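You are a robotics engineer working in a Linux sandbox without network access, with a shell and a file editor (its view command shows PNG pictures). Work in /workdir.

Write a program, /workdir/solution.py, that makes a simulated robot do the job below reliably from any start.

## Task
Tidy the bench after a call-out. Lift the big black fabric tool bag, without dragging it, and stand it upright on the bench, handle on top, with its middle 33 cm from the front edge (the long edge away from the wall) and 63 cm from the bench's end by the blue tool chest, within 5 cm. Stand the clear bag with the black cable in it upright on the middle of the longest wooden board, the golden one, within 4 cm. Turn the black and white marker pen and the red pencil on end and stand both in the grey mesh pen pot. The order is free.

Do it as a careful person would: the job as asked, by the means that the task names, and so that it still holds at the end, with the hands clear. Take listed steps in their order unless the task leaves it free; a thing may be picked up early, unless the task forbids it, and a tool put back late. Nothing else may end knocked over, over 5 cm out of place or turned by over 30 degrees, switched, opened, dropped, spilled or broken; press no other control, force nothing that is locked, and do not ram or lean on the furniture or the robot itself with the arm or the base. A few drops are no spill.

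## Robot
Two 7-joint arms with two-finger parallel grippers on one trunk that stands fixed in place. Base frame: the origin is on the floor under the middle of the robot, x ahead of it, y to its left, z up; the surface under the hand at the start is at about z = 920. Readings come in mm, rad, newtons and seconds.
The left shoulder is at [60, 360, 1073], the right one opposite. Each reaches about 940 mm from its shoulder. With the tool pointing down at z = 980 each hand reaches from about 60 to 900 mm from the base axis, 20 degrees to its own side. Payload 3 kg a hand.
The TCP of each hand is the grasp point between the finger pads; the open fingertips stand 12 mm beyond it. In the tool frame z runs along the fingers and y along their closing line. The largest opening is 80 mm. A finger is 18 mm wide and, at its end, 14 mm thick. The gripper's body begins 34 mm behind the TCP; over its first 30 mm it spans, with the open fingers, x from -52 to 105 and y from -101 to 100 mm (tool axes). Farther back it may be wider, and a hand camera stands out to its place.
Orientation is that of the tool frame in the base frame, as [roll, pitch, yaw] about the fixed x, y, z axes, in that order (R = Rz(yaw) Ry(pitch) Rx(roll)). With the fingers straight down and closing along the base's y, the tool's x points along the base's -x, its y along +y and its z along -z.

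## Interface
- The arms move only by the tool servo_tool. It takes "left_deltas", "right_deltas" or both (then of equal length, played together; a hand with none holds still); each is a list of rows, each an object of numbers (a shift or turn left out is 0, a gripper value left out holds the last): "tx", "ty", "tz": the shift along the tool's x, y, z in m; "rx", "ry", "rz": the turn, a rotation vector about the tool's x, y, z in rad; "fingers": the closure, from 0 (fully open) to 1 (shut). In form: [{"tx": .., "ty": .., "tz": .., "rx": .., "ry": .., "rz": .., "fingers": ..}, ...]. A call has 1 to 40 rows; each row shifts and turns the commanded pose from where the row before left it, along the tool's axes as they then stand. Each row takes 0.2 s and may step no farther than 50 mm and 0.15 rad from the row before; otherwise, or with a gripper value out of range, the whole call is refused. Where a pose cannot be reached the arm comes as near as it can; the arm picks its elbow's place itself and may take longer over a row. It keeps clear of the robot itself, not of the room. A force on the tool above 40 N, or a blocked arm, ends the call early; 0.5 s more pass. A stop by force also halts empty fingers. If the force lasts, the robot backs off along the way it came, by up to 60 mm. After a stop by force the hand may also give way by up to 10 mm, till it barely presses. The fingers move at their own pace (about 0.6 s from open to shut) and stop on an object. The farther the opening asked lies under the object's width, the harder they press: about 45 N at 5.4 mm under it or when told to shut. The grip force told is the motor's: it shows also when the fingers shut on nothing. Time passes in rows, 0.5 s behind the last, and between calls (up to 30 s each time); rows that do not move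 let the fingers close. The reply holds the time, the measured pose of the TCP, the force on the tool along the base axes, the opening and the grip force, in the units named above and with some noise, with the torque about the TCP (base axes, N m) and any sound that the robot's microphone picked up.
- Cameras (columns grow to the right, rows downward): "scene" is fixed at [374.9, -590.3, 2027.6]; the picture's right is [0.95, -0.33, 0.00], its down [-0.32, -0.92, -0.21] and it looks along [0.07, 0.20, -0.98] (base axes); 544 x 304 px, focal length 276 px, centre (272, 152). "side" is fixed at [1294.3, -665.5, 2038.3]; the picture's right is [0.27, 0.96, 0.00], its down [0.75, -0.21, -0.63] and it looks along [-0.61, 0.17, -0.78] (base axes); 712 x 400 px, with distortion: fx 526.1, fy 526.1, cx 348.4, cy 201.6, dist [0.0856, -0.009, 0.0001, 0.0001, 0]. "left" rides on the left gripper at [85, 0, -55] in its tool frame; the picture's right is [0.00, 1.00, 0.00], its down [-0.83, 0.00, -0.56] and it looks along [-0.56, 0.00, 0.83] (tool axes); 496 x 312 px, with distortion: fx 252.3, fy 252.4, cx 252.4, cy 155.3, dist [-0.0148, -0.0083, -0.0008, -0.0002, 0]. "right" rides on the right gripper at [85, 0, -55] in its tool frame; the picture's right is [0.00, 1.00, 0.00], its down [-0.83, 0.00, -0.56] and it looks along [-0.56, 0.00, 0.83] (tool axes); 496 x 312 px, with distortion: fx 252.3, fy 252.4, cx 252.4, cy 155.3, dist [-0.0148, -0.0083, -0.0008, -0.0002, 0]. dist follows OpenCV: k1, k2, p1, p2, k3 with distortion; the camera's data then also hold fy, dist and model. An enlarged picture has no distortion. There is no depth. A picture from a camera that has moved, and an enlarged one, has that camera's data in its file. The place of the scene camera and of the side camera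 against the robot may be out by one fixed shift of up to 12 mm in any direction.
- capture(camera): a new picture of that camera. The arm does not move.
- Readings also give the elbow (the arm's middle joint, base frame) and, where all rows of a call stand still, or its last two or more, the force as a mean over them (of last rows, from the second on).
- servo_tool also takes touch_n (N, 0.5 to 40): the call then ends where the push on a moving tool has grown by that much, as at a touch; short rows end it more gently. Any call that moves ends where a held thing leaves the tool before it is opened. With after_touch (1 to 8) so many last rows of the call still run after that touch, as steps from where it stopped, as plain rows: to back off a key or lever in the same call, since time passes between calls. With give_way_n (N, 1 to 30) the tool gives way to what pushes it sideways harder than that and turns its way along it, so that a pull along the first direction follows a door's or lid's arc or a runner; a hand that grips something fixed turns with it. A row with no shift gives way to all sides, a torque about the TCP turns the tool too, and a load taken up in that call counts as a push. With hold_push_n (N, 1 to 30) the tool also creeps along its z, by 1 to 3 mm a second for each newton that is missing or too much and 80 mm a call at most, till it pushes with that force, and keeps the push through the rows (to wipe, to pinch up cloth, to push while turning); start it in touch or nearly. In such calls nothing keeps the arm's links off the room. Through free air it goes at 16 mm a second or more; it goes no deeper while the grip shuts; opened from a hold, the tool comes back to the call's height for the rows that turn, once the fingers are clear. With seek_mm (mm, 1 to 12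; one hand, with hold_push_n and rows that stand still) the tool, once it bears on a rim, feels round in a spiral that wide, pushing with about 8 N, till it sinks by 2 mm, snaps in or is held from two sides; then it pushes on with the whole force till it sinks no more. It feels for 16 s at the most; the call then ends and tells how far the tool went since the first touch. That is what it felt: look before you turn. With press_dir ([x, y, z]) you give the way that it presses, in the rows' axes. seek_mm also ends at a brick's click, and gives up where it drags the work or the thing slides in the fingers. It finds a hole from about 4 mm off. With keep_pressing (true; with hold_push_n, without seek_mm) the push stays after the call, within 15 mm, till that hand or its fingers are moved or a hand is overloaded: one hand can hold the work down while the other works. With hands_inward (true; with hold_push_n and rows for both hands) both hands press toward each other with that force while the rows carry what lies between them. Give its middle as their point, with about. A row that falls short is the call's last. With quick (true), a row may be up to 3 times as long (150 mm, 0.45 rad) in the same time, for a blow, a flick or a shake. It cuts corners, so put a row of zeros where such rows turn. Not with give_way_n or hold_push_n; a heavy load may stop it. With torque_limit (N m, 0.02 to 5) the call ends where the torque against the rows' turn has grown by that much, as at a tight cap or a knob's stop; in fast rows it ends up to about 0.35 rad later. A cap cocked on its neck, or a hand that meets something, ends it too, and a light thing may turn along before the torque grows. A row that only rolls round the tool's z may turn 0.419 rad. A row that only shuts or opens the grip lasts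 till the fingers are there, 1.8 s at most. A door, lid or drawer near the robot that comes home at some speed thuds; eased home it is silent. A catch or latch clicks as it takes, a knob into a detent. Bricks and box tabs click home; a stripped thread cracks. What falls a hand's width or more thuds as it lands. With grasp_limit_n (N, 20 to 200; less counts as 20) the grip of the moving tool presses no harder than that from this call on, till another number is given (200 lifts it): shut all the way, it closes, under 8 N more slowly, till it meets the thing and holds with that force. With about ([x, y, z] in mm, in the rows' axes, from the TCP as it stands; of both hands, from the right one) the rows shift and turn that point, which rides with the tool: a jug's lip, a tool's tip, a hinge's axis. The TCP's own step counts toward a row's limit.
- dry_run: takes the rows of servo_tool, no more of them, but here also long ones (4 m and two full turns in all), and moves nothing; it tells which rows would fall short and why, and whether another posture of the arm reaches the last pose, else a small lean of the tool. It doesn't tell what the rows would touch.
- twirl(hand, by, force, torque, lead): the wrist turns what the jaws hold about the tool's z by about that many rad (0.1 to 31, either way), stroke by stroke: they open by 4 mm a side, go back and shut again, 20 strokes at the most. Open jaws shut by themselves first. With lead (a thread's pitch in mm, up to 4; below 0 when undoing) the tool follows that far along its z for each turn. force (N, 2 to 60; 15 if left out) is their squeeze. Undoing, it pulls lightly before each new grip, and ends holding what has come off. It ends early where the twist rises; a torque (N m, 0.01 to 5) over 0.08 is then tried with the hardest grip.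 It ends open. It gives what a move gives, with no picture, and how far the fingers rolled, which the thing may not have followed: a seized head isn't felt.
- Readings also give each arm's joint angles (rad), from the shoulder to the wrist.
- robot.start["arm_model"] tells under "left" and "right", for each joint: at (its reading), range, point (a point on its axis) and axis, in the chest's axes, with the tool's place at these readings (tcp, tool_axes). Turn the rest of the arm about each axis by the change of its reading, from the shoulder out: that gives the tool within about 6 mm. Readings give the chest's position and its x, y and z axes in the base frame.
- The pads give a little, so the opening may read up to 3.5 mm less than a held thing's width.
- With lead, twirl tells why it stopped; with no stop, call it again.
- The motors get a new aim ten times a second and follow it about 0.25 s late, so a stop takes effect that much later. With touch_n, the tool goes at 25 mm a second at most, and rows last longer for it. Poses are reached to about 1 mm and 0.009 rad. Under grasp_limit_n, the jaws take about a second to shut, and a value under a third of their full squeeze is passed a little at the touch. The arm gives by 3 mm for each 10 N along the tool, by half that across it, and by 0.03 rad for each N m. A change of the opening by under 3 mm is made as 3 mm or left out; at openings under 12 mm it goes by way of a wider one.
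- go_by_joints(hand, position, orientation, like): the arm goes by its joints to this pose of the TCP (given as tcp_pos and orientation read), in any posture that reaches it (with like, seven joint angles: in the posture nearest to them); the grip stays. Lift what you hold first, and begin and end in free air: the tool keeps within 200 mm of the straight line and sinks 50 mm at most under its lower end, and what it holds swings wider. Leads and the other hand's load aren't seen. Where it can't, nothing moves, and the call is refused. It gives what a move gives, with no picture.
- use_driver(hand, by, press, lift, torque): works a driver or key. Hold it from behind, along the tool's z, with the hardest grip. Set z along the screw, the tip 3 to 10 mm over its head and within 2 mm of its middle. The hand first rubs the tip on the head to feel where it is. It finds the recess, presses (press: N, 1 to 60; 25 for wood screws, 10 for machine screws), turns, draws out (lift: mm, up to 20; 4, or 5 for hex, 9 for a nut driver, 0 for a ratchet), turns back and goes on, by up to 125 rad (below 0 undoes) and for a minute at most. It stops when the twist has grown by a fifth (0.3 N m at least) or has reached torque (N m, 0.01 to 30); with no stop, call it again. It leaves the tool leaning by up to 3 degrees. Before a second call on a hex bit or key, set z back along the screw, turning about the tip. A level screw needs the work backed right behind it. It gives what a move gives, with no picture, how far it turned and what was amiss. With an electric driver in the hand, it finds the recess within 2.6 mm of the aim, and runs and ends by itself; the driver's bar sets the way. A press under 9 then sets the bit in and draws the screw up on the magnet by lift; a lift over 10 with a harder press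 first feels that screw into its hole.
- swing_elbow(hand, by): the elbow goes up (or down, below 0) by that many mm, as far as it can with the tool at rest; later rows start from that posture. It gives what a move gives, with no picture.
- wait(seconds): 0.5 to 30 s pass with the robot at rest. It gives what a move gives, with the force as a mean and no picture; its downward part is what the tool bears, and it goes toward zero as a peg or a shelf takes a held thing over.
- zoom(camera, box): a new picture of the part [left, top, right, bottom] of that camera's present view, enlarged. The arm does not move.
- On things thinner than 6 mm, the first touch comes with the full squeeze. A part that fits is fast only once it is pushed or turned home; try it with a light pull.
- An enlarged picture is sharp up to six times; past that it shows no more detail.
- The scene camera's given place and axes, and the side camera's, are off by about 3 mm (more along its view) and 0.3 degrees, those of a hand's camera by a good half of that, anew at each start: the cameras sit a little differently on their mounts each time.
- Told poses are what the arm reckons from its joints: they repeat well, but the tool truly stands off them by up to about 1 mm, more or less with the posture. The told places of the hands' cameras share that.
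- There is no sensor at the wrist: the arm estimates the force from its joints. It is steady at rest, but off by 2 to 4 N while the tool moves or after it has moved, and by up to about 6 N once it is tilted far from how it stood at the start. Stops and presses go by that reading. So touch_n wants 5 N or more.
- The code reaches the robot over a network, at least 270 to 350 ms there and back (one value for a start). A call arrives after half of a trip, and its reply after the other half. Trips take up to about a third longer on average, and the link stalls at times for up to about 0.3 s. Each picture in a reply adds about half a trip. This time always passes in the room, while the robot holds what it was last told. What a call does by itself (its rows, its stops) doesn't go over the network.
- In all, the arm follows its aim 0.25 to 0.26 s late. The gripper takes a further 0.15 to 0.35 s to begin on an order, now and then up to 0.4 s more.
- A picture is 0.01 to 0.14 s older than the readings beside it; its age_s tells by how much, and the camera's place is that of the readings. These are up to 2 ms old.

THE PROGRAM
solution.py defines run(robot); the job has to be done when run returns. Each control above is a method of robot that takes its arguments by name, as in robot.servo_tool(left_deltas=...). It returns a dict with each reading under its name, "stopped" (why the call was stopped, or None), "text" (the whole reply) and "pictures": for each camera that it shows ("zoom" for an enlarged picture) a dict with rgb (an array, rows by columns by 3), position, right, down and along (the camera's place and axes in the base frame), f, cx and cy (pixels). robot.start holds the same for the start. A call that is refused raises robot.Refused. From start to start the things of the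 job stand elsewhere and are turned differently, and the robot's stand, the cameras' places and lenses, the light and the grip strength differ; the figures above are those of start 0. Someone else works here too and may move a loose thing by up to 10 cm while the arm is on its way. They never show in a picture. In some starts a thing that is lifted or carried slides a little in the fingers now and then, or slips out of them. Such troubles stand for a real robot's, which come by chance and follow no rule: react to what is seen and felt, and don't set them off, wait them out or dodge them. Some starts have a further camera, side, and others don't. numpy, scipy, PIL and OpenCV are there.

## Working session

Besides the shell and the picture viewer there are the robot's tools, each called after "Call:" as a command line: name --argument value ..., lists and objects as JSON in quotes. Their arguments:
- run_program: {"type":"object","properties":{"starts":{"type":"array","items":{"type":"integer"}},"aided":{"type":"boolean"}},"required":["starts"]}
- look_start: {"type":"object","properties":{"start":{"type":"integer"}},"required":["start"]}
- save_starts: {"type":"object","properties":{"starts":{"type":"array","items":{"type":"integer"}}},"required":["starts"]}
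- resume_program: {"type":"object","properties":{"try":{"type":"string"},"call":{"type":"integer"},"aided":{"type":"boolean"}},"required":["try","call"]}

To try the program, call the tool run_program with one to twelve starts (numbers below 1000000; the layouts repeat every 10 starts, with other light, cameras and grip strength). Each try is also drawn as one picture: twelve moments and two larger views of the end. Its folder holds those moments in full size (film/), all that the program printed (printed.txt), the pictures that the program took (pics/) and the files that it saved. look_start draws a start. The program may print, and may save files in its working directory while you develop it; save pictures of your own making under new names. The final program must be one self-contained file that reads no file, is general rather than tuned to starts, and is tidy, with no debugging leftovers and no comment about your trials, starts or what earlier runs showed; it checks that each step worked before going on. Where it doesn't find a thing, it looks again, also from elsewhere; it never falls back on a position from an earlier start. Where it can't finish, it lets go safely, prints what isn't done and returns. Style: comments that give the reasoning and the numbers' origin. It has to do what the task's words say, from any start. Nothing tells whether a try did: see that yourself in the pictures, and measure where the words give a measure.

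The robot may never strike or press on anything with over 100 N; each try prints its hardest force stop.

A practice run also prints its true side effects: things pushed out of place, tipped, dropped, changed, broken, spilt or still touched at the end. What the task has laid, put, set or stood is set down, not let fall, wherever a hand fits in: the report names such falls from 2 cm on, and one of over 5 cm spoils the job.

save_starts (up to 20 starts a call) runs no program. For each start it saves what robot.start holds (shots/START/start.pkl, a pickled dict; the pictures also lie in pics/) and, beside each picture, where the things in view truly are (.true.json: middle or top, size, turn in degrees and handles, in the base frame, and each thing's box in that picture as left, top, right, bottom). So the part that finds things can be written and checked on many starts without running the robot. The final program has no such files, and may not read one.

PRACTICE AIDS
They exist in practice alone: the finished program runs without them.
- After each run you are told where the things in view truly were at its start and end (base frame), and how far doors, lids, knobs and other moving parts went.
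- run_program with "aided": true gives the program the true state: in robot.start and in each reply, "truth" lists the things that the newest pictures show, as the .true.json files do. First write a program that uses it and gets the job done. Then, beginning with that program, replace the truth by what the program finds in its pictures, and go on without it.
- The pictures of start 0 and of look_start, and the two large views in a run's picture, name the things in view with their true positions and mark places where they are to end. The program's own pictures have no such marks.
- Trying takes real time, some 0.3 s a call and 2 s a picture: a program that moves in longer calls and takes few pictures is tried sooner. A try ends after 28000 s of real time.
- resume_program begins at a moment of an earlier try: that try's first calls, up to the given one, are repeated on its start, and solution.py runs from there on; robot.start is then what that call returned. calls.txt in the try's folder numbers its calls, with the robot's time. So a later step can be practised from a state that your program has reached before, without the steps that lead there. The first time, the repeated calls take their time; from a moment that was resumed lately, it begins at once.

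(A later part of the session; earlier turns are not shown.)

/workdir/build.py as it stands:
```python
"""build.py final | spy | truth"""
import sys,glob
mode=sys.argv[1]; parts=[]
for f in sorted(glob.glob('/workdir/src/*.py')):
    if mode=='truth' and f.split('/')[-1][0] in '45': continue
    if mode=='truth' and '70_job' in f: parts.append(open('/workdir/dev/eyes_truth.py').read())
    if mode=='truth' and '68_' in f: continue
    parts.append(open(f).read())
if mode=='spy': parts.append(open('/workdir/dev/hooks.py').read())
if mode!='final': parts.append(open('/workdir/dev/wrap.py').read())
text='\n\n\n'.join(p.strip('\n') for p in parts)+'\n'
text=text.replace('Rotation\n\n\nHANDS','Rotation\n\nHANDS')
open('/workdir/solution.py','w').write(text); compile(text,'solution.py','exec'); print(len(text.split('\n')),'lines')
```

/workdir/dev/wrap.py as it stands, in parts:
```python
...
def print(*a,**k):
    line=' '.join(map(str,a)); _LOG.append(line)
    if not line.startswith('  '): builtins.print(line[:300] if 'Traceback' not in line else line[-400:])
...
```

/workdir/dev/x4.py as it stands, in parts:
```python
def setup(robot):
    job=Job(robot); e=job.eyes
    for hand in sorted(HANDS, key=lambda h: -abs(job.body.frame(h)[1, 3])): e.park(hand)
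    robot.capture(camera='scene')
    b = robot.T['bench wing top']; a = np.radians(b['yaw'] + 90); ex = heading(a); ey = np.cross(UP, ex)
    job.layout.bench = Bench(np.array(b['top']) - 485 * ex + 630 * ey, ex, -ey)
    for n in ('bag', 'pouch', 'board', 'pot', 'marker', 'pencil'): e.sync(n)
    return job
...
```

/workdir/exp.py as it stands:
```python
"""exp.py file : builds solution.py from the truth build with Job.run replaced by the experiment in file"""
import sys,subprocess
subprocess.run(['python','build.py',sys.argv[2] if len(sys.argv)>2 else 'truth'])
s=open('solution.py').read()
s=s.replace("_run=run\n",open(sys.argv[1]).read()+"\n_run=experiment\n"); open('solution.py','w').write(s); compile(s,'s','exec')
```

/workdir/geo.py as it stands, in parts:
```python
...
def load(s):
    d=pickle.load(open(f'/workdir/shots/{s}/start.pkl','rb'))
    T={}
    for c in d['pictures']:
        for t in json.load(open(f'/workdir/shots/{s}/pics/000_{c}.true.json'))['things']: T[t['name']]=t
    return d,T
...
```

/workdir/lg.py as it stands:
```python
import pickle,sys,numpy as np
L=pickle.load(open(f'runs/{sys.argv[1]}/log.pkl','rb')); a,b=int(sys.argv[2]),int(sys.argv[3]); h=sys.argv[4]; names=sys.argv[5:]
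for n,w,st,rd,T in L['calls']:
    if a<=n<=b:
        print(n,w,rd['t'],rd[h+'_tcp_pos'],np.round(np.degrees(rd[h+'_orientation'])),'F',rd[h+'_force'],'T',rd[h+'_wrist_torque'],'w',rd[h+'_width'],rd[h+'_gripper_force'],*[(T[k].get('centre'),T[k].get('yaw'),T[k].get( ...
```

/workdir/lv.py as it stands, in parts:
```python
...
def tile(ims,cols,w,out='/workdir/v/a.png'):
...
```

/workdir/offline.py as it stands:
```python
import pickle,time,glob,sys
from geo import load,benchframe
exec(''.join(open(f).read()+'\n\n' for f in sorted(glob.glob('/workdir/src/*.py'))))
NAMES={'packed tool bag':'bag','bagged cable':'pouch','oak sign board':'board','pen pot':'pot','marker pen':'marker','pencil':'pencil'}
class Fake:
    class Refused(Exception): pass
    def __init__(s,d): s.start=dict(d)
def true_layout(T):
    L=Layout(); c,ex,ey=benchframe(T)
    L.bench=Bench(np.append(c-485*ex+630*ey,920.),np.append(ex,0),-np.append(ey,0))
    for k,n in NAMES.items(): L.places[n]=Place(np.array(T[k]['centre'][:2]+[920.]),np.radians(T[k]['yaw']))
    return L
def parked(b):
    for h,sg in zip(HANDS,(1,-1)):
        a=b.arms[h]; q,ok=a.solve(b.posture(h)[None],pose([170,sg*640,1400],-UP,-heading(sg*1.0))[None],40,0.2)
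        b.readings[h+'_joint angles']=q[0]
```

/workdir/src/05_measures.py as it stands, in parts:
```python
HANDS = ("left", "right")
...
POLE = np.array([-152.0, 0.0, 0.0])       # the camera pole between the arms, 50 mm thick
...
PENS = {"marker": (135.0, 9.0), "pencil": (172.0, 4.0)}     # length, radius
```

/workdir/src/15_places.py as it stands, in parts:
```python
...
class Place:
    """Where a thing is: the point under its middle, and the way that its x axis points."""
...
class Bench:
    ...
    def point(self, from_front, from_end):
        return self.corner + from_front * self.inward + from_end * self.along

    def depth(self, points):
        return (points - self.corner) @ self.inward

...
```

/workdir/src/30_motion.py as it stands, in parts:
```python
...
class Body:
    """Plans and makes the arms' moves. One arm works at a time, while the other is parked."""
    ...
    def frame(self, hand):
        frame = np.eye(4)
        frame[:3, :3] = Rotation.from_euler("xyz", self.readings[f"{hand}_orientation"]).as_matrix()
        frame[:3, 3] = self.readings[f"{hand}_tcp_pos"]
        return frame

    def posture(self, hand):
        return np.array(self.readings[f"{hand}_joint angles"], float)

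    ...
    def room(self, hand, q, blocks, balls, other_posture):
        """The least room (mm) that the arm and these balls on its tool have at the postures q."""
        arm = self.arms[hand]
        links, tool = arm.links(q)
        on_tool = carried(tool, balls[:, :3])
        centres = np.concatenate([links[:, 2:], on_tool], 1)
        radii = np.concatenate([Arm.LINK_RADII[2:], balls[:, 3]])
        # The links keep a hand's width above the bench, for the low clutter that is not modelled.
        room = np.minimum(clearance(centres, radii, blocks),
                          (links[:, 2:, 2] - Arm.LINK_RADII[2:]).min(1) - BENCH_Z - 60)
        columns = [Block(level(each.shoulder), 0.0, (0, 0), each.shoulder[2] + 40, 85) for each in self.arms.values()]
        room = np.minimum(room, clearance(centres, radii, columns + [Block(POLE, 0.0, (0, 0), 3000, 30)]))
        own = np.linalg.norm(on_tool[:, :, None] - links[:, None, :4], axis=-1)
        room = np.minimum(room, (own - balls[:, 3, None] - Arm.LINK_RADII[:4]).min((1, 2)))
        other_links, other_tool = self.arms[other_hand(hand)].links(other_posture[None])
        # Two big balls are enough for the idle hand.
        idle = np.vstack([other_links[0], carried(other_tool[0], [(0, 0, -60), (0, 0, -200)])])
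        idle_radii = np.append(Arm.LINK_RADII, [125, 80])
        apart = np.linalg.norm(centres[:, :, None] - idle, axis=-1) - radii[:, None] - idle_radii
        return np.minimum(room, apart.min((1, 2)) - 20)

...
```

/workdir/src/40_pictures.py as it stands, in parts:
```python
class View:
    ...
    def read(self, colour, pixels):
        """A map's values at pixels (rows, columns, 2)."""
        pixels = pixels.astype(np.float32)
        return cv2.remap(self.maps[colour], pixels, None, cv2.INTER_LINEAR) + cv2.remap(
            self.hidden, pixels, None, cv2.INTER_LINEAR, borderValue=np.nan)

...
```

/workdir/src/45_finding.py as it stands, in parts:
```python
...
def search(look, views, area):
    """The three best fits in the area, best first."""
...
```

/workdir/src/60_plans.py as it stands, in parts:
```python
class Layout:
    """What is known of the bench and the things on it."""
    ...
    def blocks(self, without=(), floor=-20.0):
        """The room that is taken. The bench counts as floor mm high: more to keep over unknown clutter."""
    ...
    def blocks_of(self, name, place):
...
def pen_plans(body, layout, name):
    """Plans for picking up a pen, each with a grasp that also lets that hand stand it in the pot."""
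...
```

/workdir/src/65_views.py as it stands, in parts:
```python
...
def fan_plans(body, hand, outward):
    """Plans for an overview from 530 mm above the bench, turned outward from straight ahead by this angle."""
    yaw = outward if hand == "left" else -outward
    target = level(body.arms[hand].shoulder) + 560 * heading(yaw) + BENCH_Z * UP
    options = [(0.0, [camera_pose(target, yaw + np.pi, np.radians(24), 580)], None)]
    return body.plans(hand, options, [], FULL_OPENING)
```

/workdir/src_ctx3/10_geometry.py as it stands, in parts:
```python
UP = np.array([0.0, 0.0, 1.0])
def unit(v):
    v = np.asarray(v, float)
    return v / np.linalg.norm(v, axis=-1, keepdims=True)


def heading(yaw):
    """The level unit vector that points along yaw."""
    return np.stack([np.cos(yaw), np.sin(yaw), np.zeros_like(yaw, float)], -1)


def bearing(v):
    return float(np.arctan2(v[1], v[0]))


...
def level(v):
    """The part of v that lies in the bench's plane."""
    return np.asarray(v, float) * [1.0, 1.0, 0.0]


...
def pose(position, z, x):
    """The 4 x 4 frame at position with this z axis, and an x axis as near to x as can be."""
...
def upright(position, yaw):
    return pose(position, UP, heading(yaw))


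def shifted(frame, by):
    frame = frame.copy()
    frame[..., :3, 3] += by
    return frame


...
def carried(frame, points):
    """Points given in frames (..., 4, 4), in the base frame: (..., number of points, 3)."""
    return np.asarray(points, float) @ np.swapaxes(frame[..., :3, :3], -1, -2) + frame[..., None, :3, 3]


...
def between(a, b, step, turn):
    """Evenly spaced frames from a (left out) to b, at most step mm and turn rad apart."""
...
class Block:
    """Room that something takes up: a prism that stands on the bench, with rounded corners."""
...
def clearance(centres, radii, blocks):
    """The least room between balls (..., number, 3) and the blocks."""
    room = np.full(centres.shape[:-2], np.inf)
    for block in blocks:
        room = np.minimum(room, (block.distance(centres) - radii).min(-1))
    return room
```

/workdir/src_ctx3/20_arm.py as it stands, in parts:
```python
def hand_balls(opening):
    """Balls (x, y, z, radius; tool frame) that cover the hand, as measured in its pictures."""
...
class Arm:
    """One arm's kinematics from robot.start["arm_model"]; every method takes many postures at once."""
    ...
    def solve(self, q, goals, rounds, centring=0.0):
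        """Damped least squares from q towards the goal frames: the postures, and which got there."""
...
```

```bash
cd /workdir; for r in 014_start3 014_start7 014_start14; do echo == $r; grep -E "~ call.*(marker|pencil|pot)|begin|no way" runs/$r/full.txt | cut -c1-170; done; python lg.py 014_start7 60 66 right bag | cut -c1-220; python lg.py 014_start8 183 185 right pencil | cut -c1-220; grep "c18[0-9]\|call 18" runs/014_start8/full.txt | cut -c1-250
```

```text
== 014_start3
  c54 begin bag left merit 0.48 t=127
  c93 begin pouch left merit 0.83 t=213
  c128 begin marker left merit 0.96 t=281
  c137 begin marker left merit 0.99 t=308
  ~ call 140 servo_tool: marker moved [  21.  -37. -246.] to [446.0, 236.0, 929.0] yaw -90.0->-90.0 tilt 18 hand dist 272 t=310.8
  c158 begin pencil right merit 0.74 t=348
  c168 begin pencil right merit 0.97 t=371
  ~ call 176 servo_tool: pencil moved [ -4.  11. -14.] to [495.0, 207.0, 995.0] yaw -48.0->-52.0 tilt 55 hand dist 66 t=389.9
  c189 begin marker left merit -0.18 t=415
  ~ call 196 servo_tool: marker moved [ 8. 11.  1.] to [455.0, 247.0, 930.0] yaw -93.0->-93.0 tilt 36 hand dist 95 t=434.8
Trouble: no way to handle the marker was found
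== 014_start7
  c56 begin bag right merit 0.97 t=134
Trouble: no way to handle the pouch was found
  c92 begin marker right merit 0.57 t=202
  ~ call 99 servo_tool: marker moved [77.  5. -1.] to [311.0, -649.0, 928.0] yaw 8.0->13.0 tilt 37 hand dist 135 t=225.6
Trouble: no way to handle the pencil was found
  c117 begin bag right merit 0.98 t=260
  c143 begin pouch right merit 0.96 t=321
  c170 begin marker right merit 0.99 t=373
  c180 begin marker right merit 0.98 t=402
  c188 begin marker right merit 0.99 t=417
  ~ call 195 servo_tool: marker moved [-5. 11. -2.] to [226.0, -544.0, 990.0] yaw 76.0->82.0 tilt 69 hand dist 50 t=434.1
  c208 begin pencil right merit 0.31 t=458
  c218 begin pencil right merit 0.96 t=484
  ~ call 226 servo_tool: pencil moved [ -9.   8. -14.] to [236.0, -547.0, 995.0] yaw -109.0->-113.0 tilt 55 hand dist 71 t=502.1
  c237 begin pouch right merit 0.97 t=523
== 014_start14
  c58 begin bag left merit 0.97 t=133
  c93 begin pouch left merit 0.86 t=209
Trouble: no way to handle the marker was found
Trouble: no way to handle the pencil was found
  c146 begin pouch left merit 0.82 t=320
  c181 begin marker left merit 0.00 t=395
  ~ call 188 servo_tool: marker moved [6. 4. 0.] to [396.0, -62.0, 930.0] yaw -75.0->-74.0 tilt 36 hand dist 163 t=417.0
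Trouble: no way to handle the pencil was found
  c214 begin pouch left merit 0.82 t=470
Trouble: no way to handle the marker was found
Trouble: no way to handle the pencil was found
60 servo_tool 141.6 [571.4, -287.5, 1155.5] [180.  -0. -86.] F [1.2, 1.1, 2.9] T [-0.09, 0.14, 0.09] w 44.2 0.0 ([513.0, -290.0, 1042.0], -86.0, 0, [920.0, 1165.0]) 
61 servo_tool 143.6 [572.0, -286.6, 1154.8] [180.  -0. -86.] F [4.4, 1.5, 0.7] T [0.08, 0.2, -0.05] w 11.8 24.6 ([514.0, -290.0, 1042.0], -86.0, 0, [920.0, 1165.0]) 
62 servo_tool 147.2 [540.6, -288.7, 1194.6] [-165.   -0.  -86.] F [1.4, -0.2, 0.0] T [0.0, 0.21, -0.14] w 16.6 0.0 ([548.0, -289.0, 1042.0], -87.0, 0, [920.0, 1165.0]) STOP
63 servo_tool 148.9 [541.6, -289.3, 1185.9] [-165.   -0.  -86.] F [0.9, -0.1, 1.9] T [-0.06, 0.15, -0.04] w 54.4 0.0 ([548.0, -289.0, 1042.0], -87.0, 0, [920.0, 1165.0]) 
64 servo_tool 151.2 [533.7, -288.5, 1220.2] [-165.   -0.  -86.] F [1.1, 0.3, -1.3] T [-0.09, 0.14, -0.09] w 54.4 0.0 ([548.0, -289.0, 1042.0], -87.0, 0, [920.0, 1165.0]) 
65 servo_tool 152.9 [522.6, -289.7, 1262.5] [-165.   -0.  -86.] F [0.8, 1.6, -0.8] T [-0.15, 0.08, -0.17] w 54.4 0.1 ([548.0, -289.0, 1042.0], -87.0, 0, [920.0, 1165.0]) 
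66 servo_tool 154.3 [522.5, -289.4, 1262.5] [-165.   -0.  -86.] F [1.0, 1.6, -0.4] T [-0.17, 0.1, -0.18] w 80.0 0.0 ([548.0, -289.0, 1042.0], -87.0, 0, [920.0, 1165.0]) 
183 servo_tool 419.2 [351.8, 258.7, 934.8] [180. -22.  51.] F [-1.8, 0.4, 3.0] T [-0.3, -0.15, -0.07] w 35.0 0.0 ([390.0, 307.0, 924.0], -129.0, 0, [920.0, 928.0]) 
184 servo_tool 420.5 [352.1, 258.2, 934.7] [-180.  -22.   51.] F [-1.7, -0.2, 2.7] T [-0.03, -0.12, 0.0] w 14.2 0.0 ([391.0, 307.0, 924.0], -128.0, 1, [920.0, 928.0]) STOP
185 servo_tool 422.0 [352.1, 258.0, 934.7] [-180.  -22.   51.] F [-1.6, -0.2, 1.1] T [0.07, -0.07, -0.01] w 34.1 0.0 ([391.0, 307.0, 924.0], -128.0, 0, [920.0, 928.0]) 
  c180 glance pencil [4,2,0° s0.81]
  c182 glance pencil [4,2,-0° s0.79]
  ! call 184 servo_tool stopped: stopped in row 1 (right hand): the force on the tool passed its limit at 40 N (the readings are from after the
```

```bash
cd /workdir; python lv.py 014_start3,014_start14 4 372 0.8 'examine marker'; ls runs/014_start3; cat runs/014_start3/report.txt 2>/dev/null | head -5
```

```text
calls.txt
film
film.png
full.txt
log.pkl
pics
printed.txt
solution.py
```

View /workdir/v/a.png

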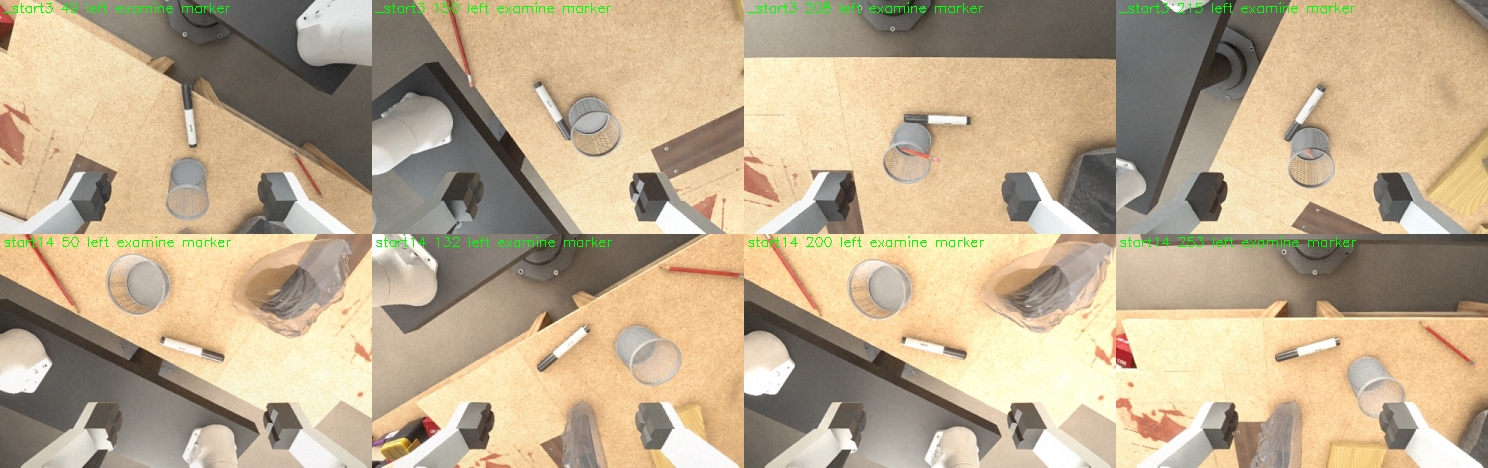

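```bash
cd /workdir; cat > dev/x6.py <<'EOF'
import re
def experiment(robot):
    L=Layout(); body=Body(robot,L); h='left'; rng=np.random.default_rng(0); out=[]
    f=body.frame(h); arm=body.arms[h]
    for k in range(260):
        # a way point in free air, then straight at the other shoulder, own shoulder or the pole
        tgt=[np.array([60,-360,0.]),np.array([60,-360,0.]),np.array([60,360,0.]),np.array([-152,0,0.])][k%4]
        yaw=rng.uniform(-2.2,0.8); slant=rng.uniform(0,1.0); z=rng.uniform(935,1150)
        d=heading(rng.uniform(-0.3,1.2) if tgt[1]<0 else rng.uniform(-1.2,0.3) if tgt[1]>0 else rng.uniform(-.3,.3))
        a=pose(tgt+(400 if tgt[1] else 520)*d+z*UP,np.sin(slant)*heading(yaw)-np.cos(slant)*UP,heading(yaw))
        b=shifted(a,-(330 if tgt[1] else 480)*d)
        fr=[shifted(f,[120,40,30]),a]
        rows=body.rows(h,fr,2000,3); n0=len(rows); rows=body.rows(h,fr+[b],2000,3)
        try: r=robot.dry_run(left_deltas=rows)
        except robot.Refused as e: builtins.print(e); continue
        m=re.search(r'\(row (\d+): (.*?); short by ([\d.]+) mm and ([\d.]+) rad',r['text'])
        if m: out.append((k%4,int(m[1])-n0,m[2],float(m[3]),float(m[4]),a,b,d,fr[0]))
    pickle.dump((out,{k:v for k,v in robot.start.items() if k not in('pictures',)}),open('probe.pkl','wb'))
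    builtins.print(len(out))
EOF
python exp.py dev/x6.py spy
```

```text
1697 lines
```

Call:
resume_program --try "014_start6" --call 139

```text
start 6: the program ran to its end; ended at 417 s after 260 calls; force stops 0; side effects: none; picture: runs/016_start6/film.png
truly, at the start (base frame, mm): packed tool bag middle [502.0, 156.0, 1042.0], turned -94.0 degrees; bench wing top top [720.0, 380.0, 920.0], turned -90.0 degrees; bagged cable middle [597.0, -109.0, 1020.0], turned -104.0 degrees; oak sign board middle [834.0, 100.0, 929.0], turned -84.0 degrees; marker pen middle [283.0, -219.0, 929.0], turned -22.0 degrees; pen pot middle [358.0, -103.0, 969.0], turned 146.0 degrees; pencil middle [307.0, 189.0, 924.0], turned 70.0 degrees; spare collet middle [710.0, -180.0, 929.0], turned -90.0 degrees
truly, at the end (base frame, mm): packed tool bag middle [547.0, 369.0, 1042.0], turned -90.0 degrees; bench wing top top [720.0, 380.0, 920.0], turned -90.0 degrees; bagged cable middle [835.0, 102.0, 1038.0], turned -44.0 degrees; oak sign board middle [834.0, 100.0, 929.0], turned -85.0 degrees; marker pen middle [283.0, -219.0, 929.0], turned -22.0 degrees; pen pot middle [358.0, -103.0, 969.0], turned 146.0 degrees; pencil middle [307.0, 189.0, 924.0], turned 70.0 degrees
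260
```

```bash
cd /workdir; cat > t21.py <<'EOF'
from offline import *
from collections import Counter
out,st=pickle.load(open('runs/016_start6/probe.pkl','rb'))
print(Counter((o[0],min(o[1],1),o[2]) for o in out))
b=Body(Fake(st),Layout()); arm=b.arms['left']; balls=hand_balls(44); f=b.frame('left')
ol,_=b.arms['right'].links(b.posture('right')[None])
R=[]
for kind,row,why,mm,rad,a,e,d,w in out:
    if row!=1 or 'meet' not in why: continue
    stop=shifted(e,mm*d); q=b.posture('left')[None]
    for fr in between(f,w,30,.2)+between(w,a,30,.2)+between(a,stop,30,.2): q,ok=arm.solve(q,fr[None],4)
    links,tool=arm.links(q); c=carried(stop,balls[:,:3])
    col=[Block(level(x.shoulder),0.,(0,0),x.shoulder[2]+40,85) for x in b.arms.values()]
    hr=clearance(c,balls[:,3],col[1:]); ho=clearance(c,balls[:,3],col[:1]); hp=clearance(c,balls[:,3],[Block(POLE, 0.0, (0, 0), 3000, 30)])
    lr=clearance(links[0,2:],Arm.LINK_RADII[2:],col[1:]); lo=clearance(links[0,2:],Arm.LINK_RADII[2:],col[:1])
    def seg(P,r):
        S=np.vstack([np.linspace(ol[0,0],ol[0,1]*2-ol[0,0],12)]); return (np.linalg.norm(P[:,None]-S,axis=-1)-r[:,None]-70).min()
    R.append((why,kind,rad,hr,lr,seg(c,balls[:,3]),seg(links[0,2:],Arm.LINK_RADII[2:]),ho,lo,hp,b.room('left',q,[],balls,b.posture('right'))[0],stop[2,3],ok[0]))
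for why in set(r[0] for r in R):
    print(why); A=np.array([r[1:] for r in R if r[0]==why],float); A=A[np.argsort(-A[:,-3])]
    np.set_printoptions(linewidth=200,suppress=True); print(len(A),'kind rad hand-col link-col hand-upper link-upper hand-own link-own pole room z ok'); print(A[:14].round()); print('room pct',np.percentile(A[:,-3],[10,50,90]).round())
EOF
python t21.py
```

```text
Counter({(3, 1, "the arm would meet the robot's body"): 63, (0, 1, 'the arm would meet the other arm'): 54, (1, 1, 'the arm would meet the other arm'): 46, (2, 1, "the arm would meet the robot's body"): 20, (2, 1, 'joint 2, 4 at its end (1 is at the shoulder)'): 16, (2, 0, 'joint 2, 7 at its end (1 is at the shoulder)'): 14, (1, 0, 'the arm is stretched'): 11, (0, 0, 'the arm is stretched'): 8, (2, 1, 'joint 4 at its end (1 is at the shoulder)'): 4, (2, 1, 'joint 2, 7 at its end (1 is at the shoulder)'): 4, (1, 1, 'joint 1, 7 at its end (1 is at the shoulder)'): 3, (0, 0, 'joint 7 at its end (1 is at the shoulder)'): 3, (2, 1, 'joint 4, 5 at its end (1 is at the shoulder)'): 3, (2, 1, 'joint 2 at its end (1 is at the shoulder)'): 3, (1, 1, 'joint 1 at its end (1 is at the shoulder)'): 3, (3, 0, 'joint 2, 7 at its end (1 is at the shoulder)'): 2, (1, 0, 'joint 2, 7 at its end (1 is at the shoulder)'): 1, (1, 0, 'joint 7 at its end (1 is at the shoulder)'): 1, (2, 1, 'joint 2, 4, 7 at its end (1 is at the shoulder)'): 1})
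the arm would meet the other arm
100 kind rad hand-col link-col hand-upper link-upper hand-own link-own pole room z ok
[[   0.    0.   72.  226.   87.  228.  331.  156.  180.   68. 1040.    1.]
 [   1.    0.   67.  205.   84.  174.  376.  188.  250.   67. 1070.    1.]
 [   1.    0.   67.  247.   80.  252.  301.  155.  139.   67. 1088.    1.]
 [   1.    0.   67.  184.   85.  189.  330.  156.  252.   67. 1073.    1.]
 [   0.    0.   63.  193.   77.  154.  410.  199.  258.   63. 1088.    1.]
 [   0.    0.   68.  241.   84.  257.  256.  131.  143.   60. 1029.    1.]
 [   0.    0.   43.  148.   63.  130.  371.  196.  302.   60. 1107.    0.]
 [   0.    0.   69.  232.   74.  218.  336.  160.  194.   58. 1112.    1.]
 [   1.    0.   59.  220.   75.  222.  323.  164.  171.   55. 1046.    1.]
 [   1.    0.   55.  222.   61.  177.  379.  194.  223.   55. 1107.    1.]
 [   0.    0.   59.  151.   74.  155.  308.  173.  173.   54.  988.    1.]
 [   0.    0.   53.  171.   71.  162.  388.  175.  254.   54. 1060.    0.]
 [   1.    0.   53.  235.   67.  238.  335.  170.  170.   53. 1114.    1.]
 [   0.    0.   53.  223.   73.  230.  314.  150.  226.   53. 1126.    1.]]
room pct [-11.  19.  54.]
the arm would meet the robot's body
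83 kind rad hand-col link-col hand-upper link-upper hand-own link-own pole room z ok
[[   2.    0.  348.  408.  363.  415.  106.   60.  283.   60.  959.    0.]
 [   2.    0.  315.  397.  330.  405.  107.   57.  262.   57.  963.    0.]
 [   2.    0.  362.  442.  379.  441.   42.   56.  211.   56. 1037.    0.]
 [   2.    0.  369.  431.  386.  432.   38.   58.  222.   52. 1017.    0.]
 [   2.    0.  326.  461.  341.  454.   41.   49.  148.   49. 1062.    0.]
 [   2.    0.  332.  451.  349.  449.   42.   48.  160.   48. 1054.    0.]
 [   2.    0.  569.  562.  584.  579.  132.   43.  494.   43.  966.    0.]
 [   3.    0.  332.  492.  350.  500.  108.   41.  261.   41. 1029.    0.]
 [   2.    0.  388.  552.  401.  539.   18.   42.  188.   36. 1112.    0.]
 [   2.    0.  450.  502.  465.  519.  129.   36.  406.   36.  998.    0.]
 [   2.    0.  583.  583.  600.  600.  135.   36.  484.   36.  949.    0.]
 [   3.    0.  452.  570.  471.  587.  129.   42.  393.   36. 1040.    0.]
 [   2.    0.  357.  474.  372.  462.   25.   66.  203.   33. 1062.    0.]
 [   2.    0.  355.  448.  370.  463.  124.   31.  298.   31. 1008.    0.]]
room pct [-16. -10.  36.]
```

```bash
cd /workdir; cat > t22.py <<'EOF'
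from offline import *
out,st=pickle.load(open('runs/016_start6/probe.pkl','rb'))
b=Body(Fake(st),Layout()); np.set_printoptions(linewidth=200,suppress=True)
S=np.array([shifted(e,mm*d) for kind,row,why,mm,rad,a,e,d,w in out if row==1 and 'other arm' in why and rad<0.02])
sh=b.arms['right'].shoulder; print(sh,len(S))
def dist(P,top):
    o=P-sh; return np.hypot(np.hypot(o[...,0],o[...,1]),np.maximum(o[...,2]-top,0))
from scipy.optimize import least_squares
def model(x):
    ds=[dist(carried(S,[(x[0],s*x[1],x[2])])[:,0],x[3])-x[4] for s in(-1,1)]+[dist(carried(S,[(0,0,x[5])])[:,0],x[3])-x[6]]
    return np.min(ds,0)
for x0 in ([0,60,-70,40,170,-200,150],[0,0,-100,40,200,0,100],[30,40,-70,40,180,-20,100]):
    r=least_squares(model,x0,loss='soft_l1',f_scale=3); print(r.x.round(),np.percentile(model(r.x),[0,10,50,90,100]).round())
for c in (-40,-60,-80,-100,-130): print(c,np.percentile(dist(carried(S,[(0,0,c)])[:,0],40),[0,10,50,90,100]).round())
T=np.array([shifted(e,mm*d) for kind,row,why,mm,rad,a,e,d,w in out if row==1 and 'body' in why and rad<0.02 and kind==3])
for c in (0,-80,-200): print('body',c,np.percentile(carried(T,[(0,0,c)])[:,0,0],[0,10,50,90,100]).round())
print(np.array([np.r_[t[:3,3],t[:3,2]*100] for t in T[np.argsort(-T[:,0,3])][:10]]).round())
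EOF
python t22.py
```

```text
[  59.9 -359.9 1072.9] 100
[  16.   56.  -37.  -17.  164. -178.  186.] [-64. -26.   0.  26.  53.]
[  60.    5. -155.   54.  214.   85.  112.] [-65. -31.   0.  36.  55.]
[  59.   -0. -144.   42.  220.  -20.  100.] [-66. -33.  -0.  35.  58.]
-40 [124. 144. 195. 243. 276.]
-60 [126. 146. 195. 241. 260.]
-80 [129. 149. 197. 239. 248.]
-100 [129. 151. 195. 244. 258.]
-130 [131. 152. 195. 255. 275.]
body 0 [-93. -75. -17.  90. 330.]
body -80 [-86. -79. -38.  42. 333.]
body -200 [-114.  -91.  -66.  -29.  336.]
[[ 330.  146. 1040.   -3.  -72.  -69.]
 [ 279.  109.  954.   17.  -71.  -69.]
 [ 212.  112. 1029.    0.  -40.  -92.]
 [ 131.   19. 1024.  -17.  -56.  -81.]
 [ 108.  -60. 1107.   70.   41.  -59.]
 [ 104.    2. 1065.   72.   39.  -57.]
 [  91.  -18. 1050.   67.   35.  -65.]
 [  86.  -22. 1073.   71.  -11.  -70.]
 [  83.  -11. 1039.   50.   50.  -71.]
 [  75.  -55.  952.   69.  -11.  -72.]]
```

```bash
cd /workdir; cp -r src src_ctx4; python - <<'EOF'
import re
p='src/30_motion.py'; s=open(p).read()
s=s.replace('''        columns = [Block(level(each.shoulder), 0.0, (0, 0), each.shoulder[2] + 40, 85) for each in self.arms.values()]
''','''        # The robot holds a hand well off the other arm's shoulder, farther than its true size would need.
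        columns = [Block(level(each.shoulder), 0.0, (0, 0), each.shoulder[2] + 40, 85 if each is arm else 125)
                   for each in self.arms.values()]
''')
open(p,'w').write(s)
s=open('offline.py').read()
s=s[:s.index('def parked')]+'''def setup(k):
    d,T=load(k); L=true_layout(T); b=Body(Fake(d),L); b.readings=dict(d)
    for h in HANDS:
        q=fan_plans(b,h,np.radians(75))[0].first; b.parking[h]=q; b.readings[h+'_joint angles']=q
    return b,L
'''
open('offline.py','w').write(s)
EOF
grep -n "def load" -A8 geo.py
cat > t23.py <<'EOF'
"""pen planner coverage: t23.py near|free first last n"""
from offline import *
mode=sys.argv[1]; res=[]
for k in range(int(sys.argv[2]),int(sys.argv[3])):
    b,L=setup(k); rng=np.random.default_rng(k)
    L.places['bag']=Place(L.bench.point(314,646),bearing(L.bench.inward)); L.places['pouch']=Place(L.places['board'].foot+18*UP,0.)
    orig=dict(L.places); line=''
    for j in range(int(sys.argv[4])):
        name=('marker','pencil')[j%2]; L.places=dict(orig); L.potted={}; pot=L.places['pot']; ln,r=PENS[name]
        if name=='pencil':
            del L.places['marker']; a=heading(rng.uniform(0,6.3)); low=pot.foot+5*UP-28*a; L.potted['marker']=(low,low+135*unit(93*UP+58*a))
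        while True:
            p=Place((pot.foot+rng.uniform(-130,130,3)*[1,1,0]) if mode=='near' else orig[name].foot+rng.uniform(0,100)*heading(rng.uniform(0,6.3)),rng.uniform(0,6.3))
            pts=carried(p.frame,np.linspace((-ln/2,0,r),(ln/2,0,r),12))
            g=clearance(pts,r,[x for x in L.blocks(without=[name])[1:]]); gp=clearance(pts,r,L.blocks_of('pot',pot))
            if L.bench.depth(p.foot)>25 and L.bench.depth(pts).min()>-10 and (g>0 and gp<35 if mode=='near' else g>20): break
        L.places[name]=p; t=time.time(); pl=pen_plans(b,L,name)
        m=pl[0].merit if pl else -9; res.append((k,name,m,time.time()-t,p,gp)); line+=f" {name[0]}{m:.2f}" if pl else f" {name[0]}----"
    print(k,line,flush=True)
M=np.array([r[2] for r in res]); print('none',(M<-5).mean().round(2),'<0.2',(M<0.2).mean().round(2),'time',np.mean([r[3] for r in res]).round(1),np.max([r[3] for r in res]).round(1))
pickle.dump([(k,n,m,p.foot,p.yaw,g) for k,n,m,_,p,g in res],open(f'v/cov_{mode}.pkl','wb'))
EOF
export OMP_NUM_THREADS=1 OPENBLAS_NUM_THREADS=1; (python t23.py near 0 10 10 > v/near.txt 2>&1 &) ; python t23.py free 0 10 10; sleep 20; cat v/near.txt
```

```text
17:def load(s):
18-    d=pickle.load(open(f'/workdir/shots/{s}/start.pkl','rb'))
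19-    T={}
20-    for c in d['pictures']:
21-        for t in json.load(open(f'/workdir/shots/{s}/pics/000_{c}.true.json'))['things']: T[t['name']]=t
22-    return d,T
23-def benchframe(T):
24-    b=T['bench wing top']; a=np.radians(b['yaw']+90)
25-    ex=np.array([np.cos(a),np.sin(a)]); ey=np.array([-ex[1],ex[0]])
--
32:def loadpic(f):
33-    p=json.load(open(f[:-4]+'.json')); p['rgb']=cv2.imread(f)[...,::-1].copy(); return p
34-def frame(t):
35-    a=np.radians(t['yaw']); return np.array(t['centre'][:2]+[920.]),np.array([np.cos(a),np.sin(a),0]),np.array([-np.sin(a),np.cos(a),0])
36-def gam(a,g=0.55): return (255*(a/255.)**g).astype(np.uint8)
37-def grid(im,x0,y0,res,step=20,flip=False):
38-    im=im.copy(); h,w=im.shape[:2]
39-    for v in range(-400,401,step):
40-        u=int(round((v-x0)/res))
0  m0.98 p0.91 m0.55 p0.90 m0.98 p0.85 m0.81 p0.79 m0.99 p0.04
1  m0.97 p---- m0.96 p0.34 m0.97 p0.35 m0.98 p0.15 m0.98 p0.38
2  m0.96 p0.90 m0.78 p0.90 m0.82 p0.87 m0.96 p0.41 m0.96 p0.92
3  m0.97 p0.90 m0.97 p0.67 m0.97 p0.52 m0.96 p0.53 m0.96 p0.49
4  m0.97 p0.43 m0.97 p---- m0.97 p0.26 m0.98 p0.84 m0.97 p0.18
5  m0.96 p0.46 m0.96 p---- m0.96 p---- m0.97 p---- m0.96 p0.51
6  m0.64 p0.68 m0.54 p0.78 m---- p---- m0.39 p0.90 m---- p0.54
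7  m0.98 p0.88 m0.98 p0.85 m0.97 p0.86 m0.98 p0.86 m0.99 p0.84
8  m0.97 p0.63 m0.98 p0.71 m0.98 p0.59 m0.97 p0.88 m0.97 p-0.18
9  m-0.17 p0.84 m0.70 p0.83 m0.66 p0.81 m0.16 p0.88 m---- p0.86
none 0.09 <0.2 0.15 time 1.5 3.7
0  m0.13 p0.42 m---- p---- m0.36 p0.83 m0.98 p0.14 m0.96 p----
1  m0.96 p0.87 m---- p-0.04 m0.97 p0.75 m0.80 p---- m0.96 p0.67
2  m0.44 p0.85 m---- p---- m---- p0.84 m---- p0.37 m0.16 p0.88
3  m0.96 p---- m0.35 p0.90 m0.97 p0.60 m0.97 p0.67 m0.46 p0.83
4  m-0.04 p0.66 m0.41 p0.87 m0.65 p0.90 m0.97 p0.53 m---- p0.28
5  m0.96 p0.17 m0.98 p0.89 m0.71 p0.55 m0.83 p---- m0.95 p0.82
6  m0.72 p0.77 m0.66 p0.85 m0.62 p0.86 m0.97 p0.35 m0.97 p0.45
7  m0.97 p0.04 m0.97 p0.84 m0.69 p0.84 m0.98 p---- m0.86 p0.87
8  m0.75 p---- m-0.01 p0.88 m0.96 p0.84 m0.98 p0.88 m---- p----
9  m---- p0.85 m0.59 p0.88 m0.97 p0.85 m---- p0.84 m0.69 p----
none 0.19 <0.2 0.27 time 1.3 4.0
```

```bash
cd /workdir; cat > t24.py <<'EOF'
from offline import *
from lv import tile
ims=[]; cache={}
for mode in sys.argv[1:]:
  for k,n,m,foot,yaw,g in pickle.load(open(f'v/cov_{mode}.pkl','rb')):
    if m>-5: continue
    if k not in cache: cache[k]=setup(k)
    b,L=cache[k]; L.places['bag']=Place(L.bench.point(314,646),bearing(L.bench.inward)); L.places['pouch']=Place(L.places['board'].foot+18*UP,0.)
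    im=np.full((300,300,3),255,np.uint8); S=0.3
    def px(p): d=(np.asarray(p)-foot); return np.stack([150+S*(d@L.bench.along),150-S*(d@L.bench.inward)],-1).round().astype(np.int32)
    cv2.line(im,px(L.bench.point(0,0)).tolist(),px(L.bench.point(0,2000)).tolist(),(150,100,0))
    for name in ('bag','pouch','board'):
        bl=L.blocks_of(name,L.places[name])[0]; cv2.polylines(im,[px(carried(upright(bl.middle,bl.yaw),[(x*bl.half[0],y*bl.half[1],0) for x,y in((1,1),(1,-1),(-1,-1),(-1,1))]))],True,(0,0,0))
    cv2.circle(im,px(L.places['pot'].foot).tolist(),12,(100,100,100))
    for a in b.arms.values(): cv2.circle(im,px(a.shoulder).tolist(),22,(0,0,255))
    cv2.circle(im,px(POLE).tolist(),9,(0,0,255))
    e=px(carried(upright(foot,yaw),[(-PENS[n][0]/2,0,0),(PENS[n][0]/2,0,0)])); cv2.line(im,e[0].tolist(),e[1].tolist(),(255,0,0),2)
    cv2.rectangle(im,(0,0),(299,299),(0,0,0)); ims.append((im,f'{k} {n}'))
tile(ims,7,210)
EOF
python t24.py free near
```

```text
(no output)
```

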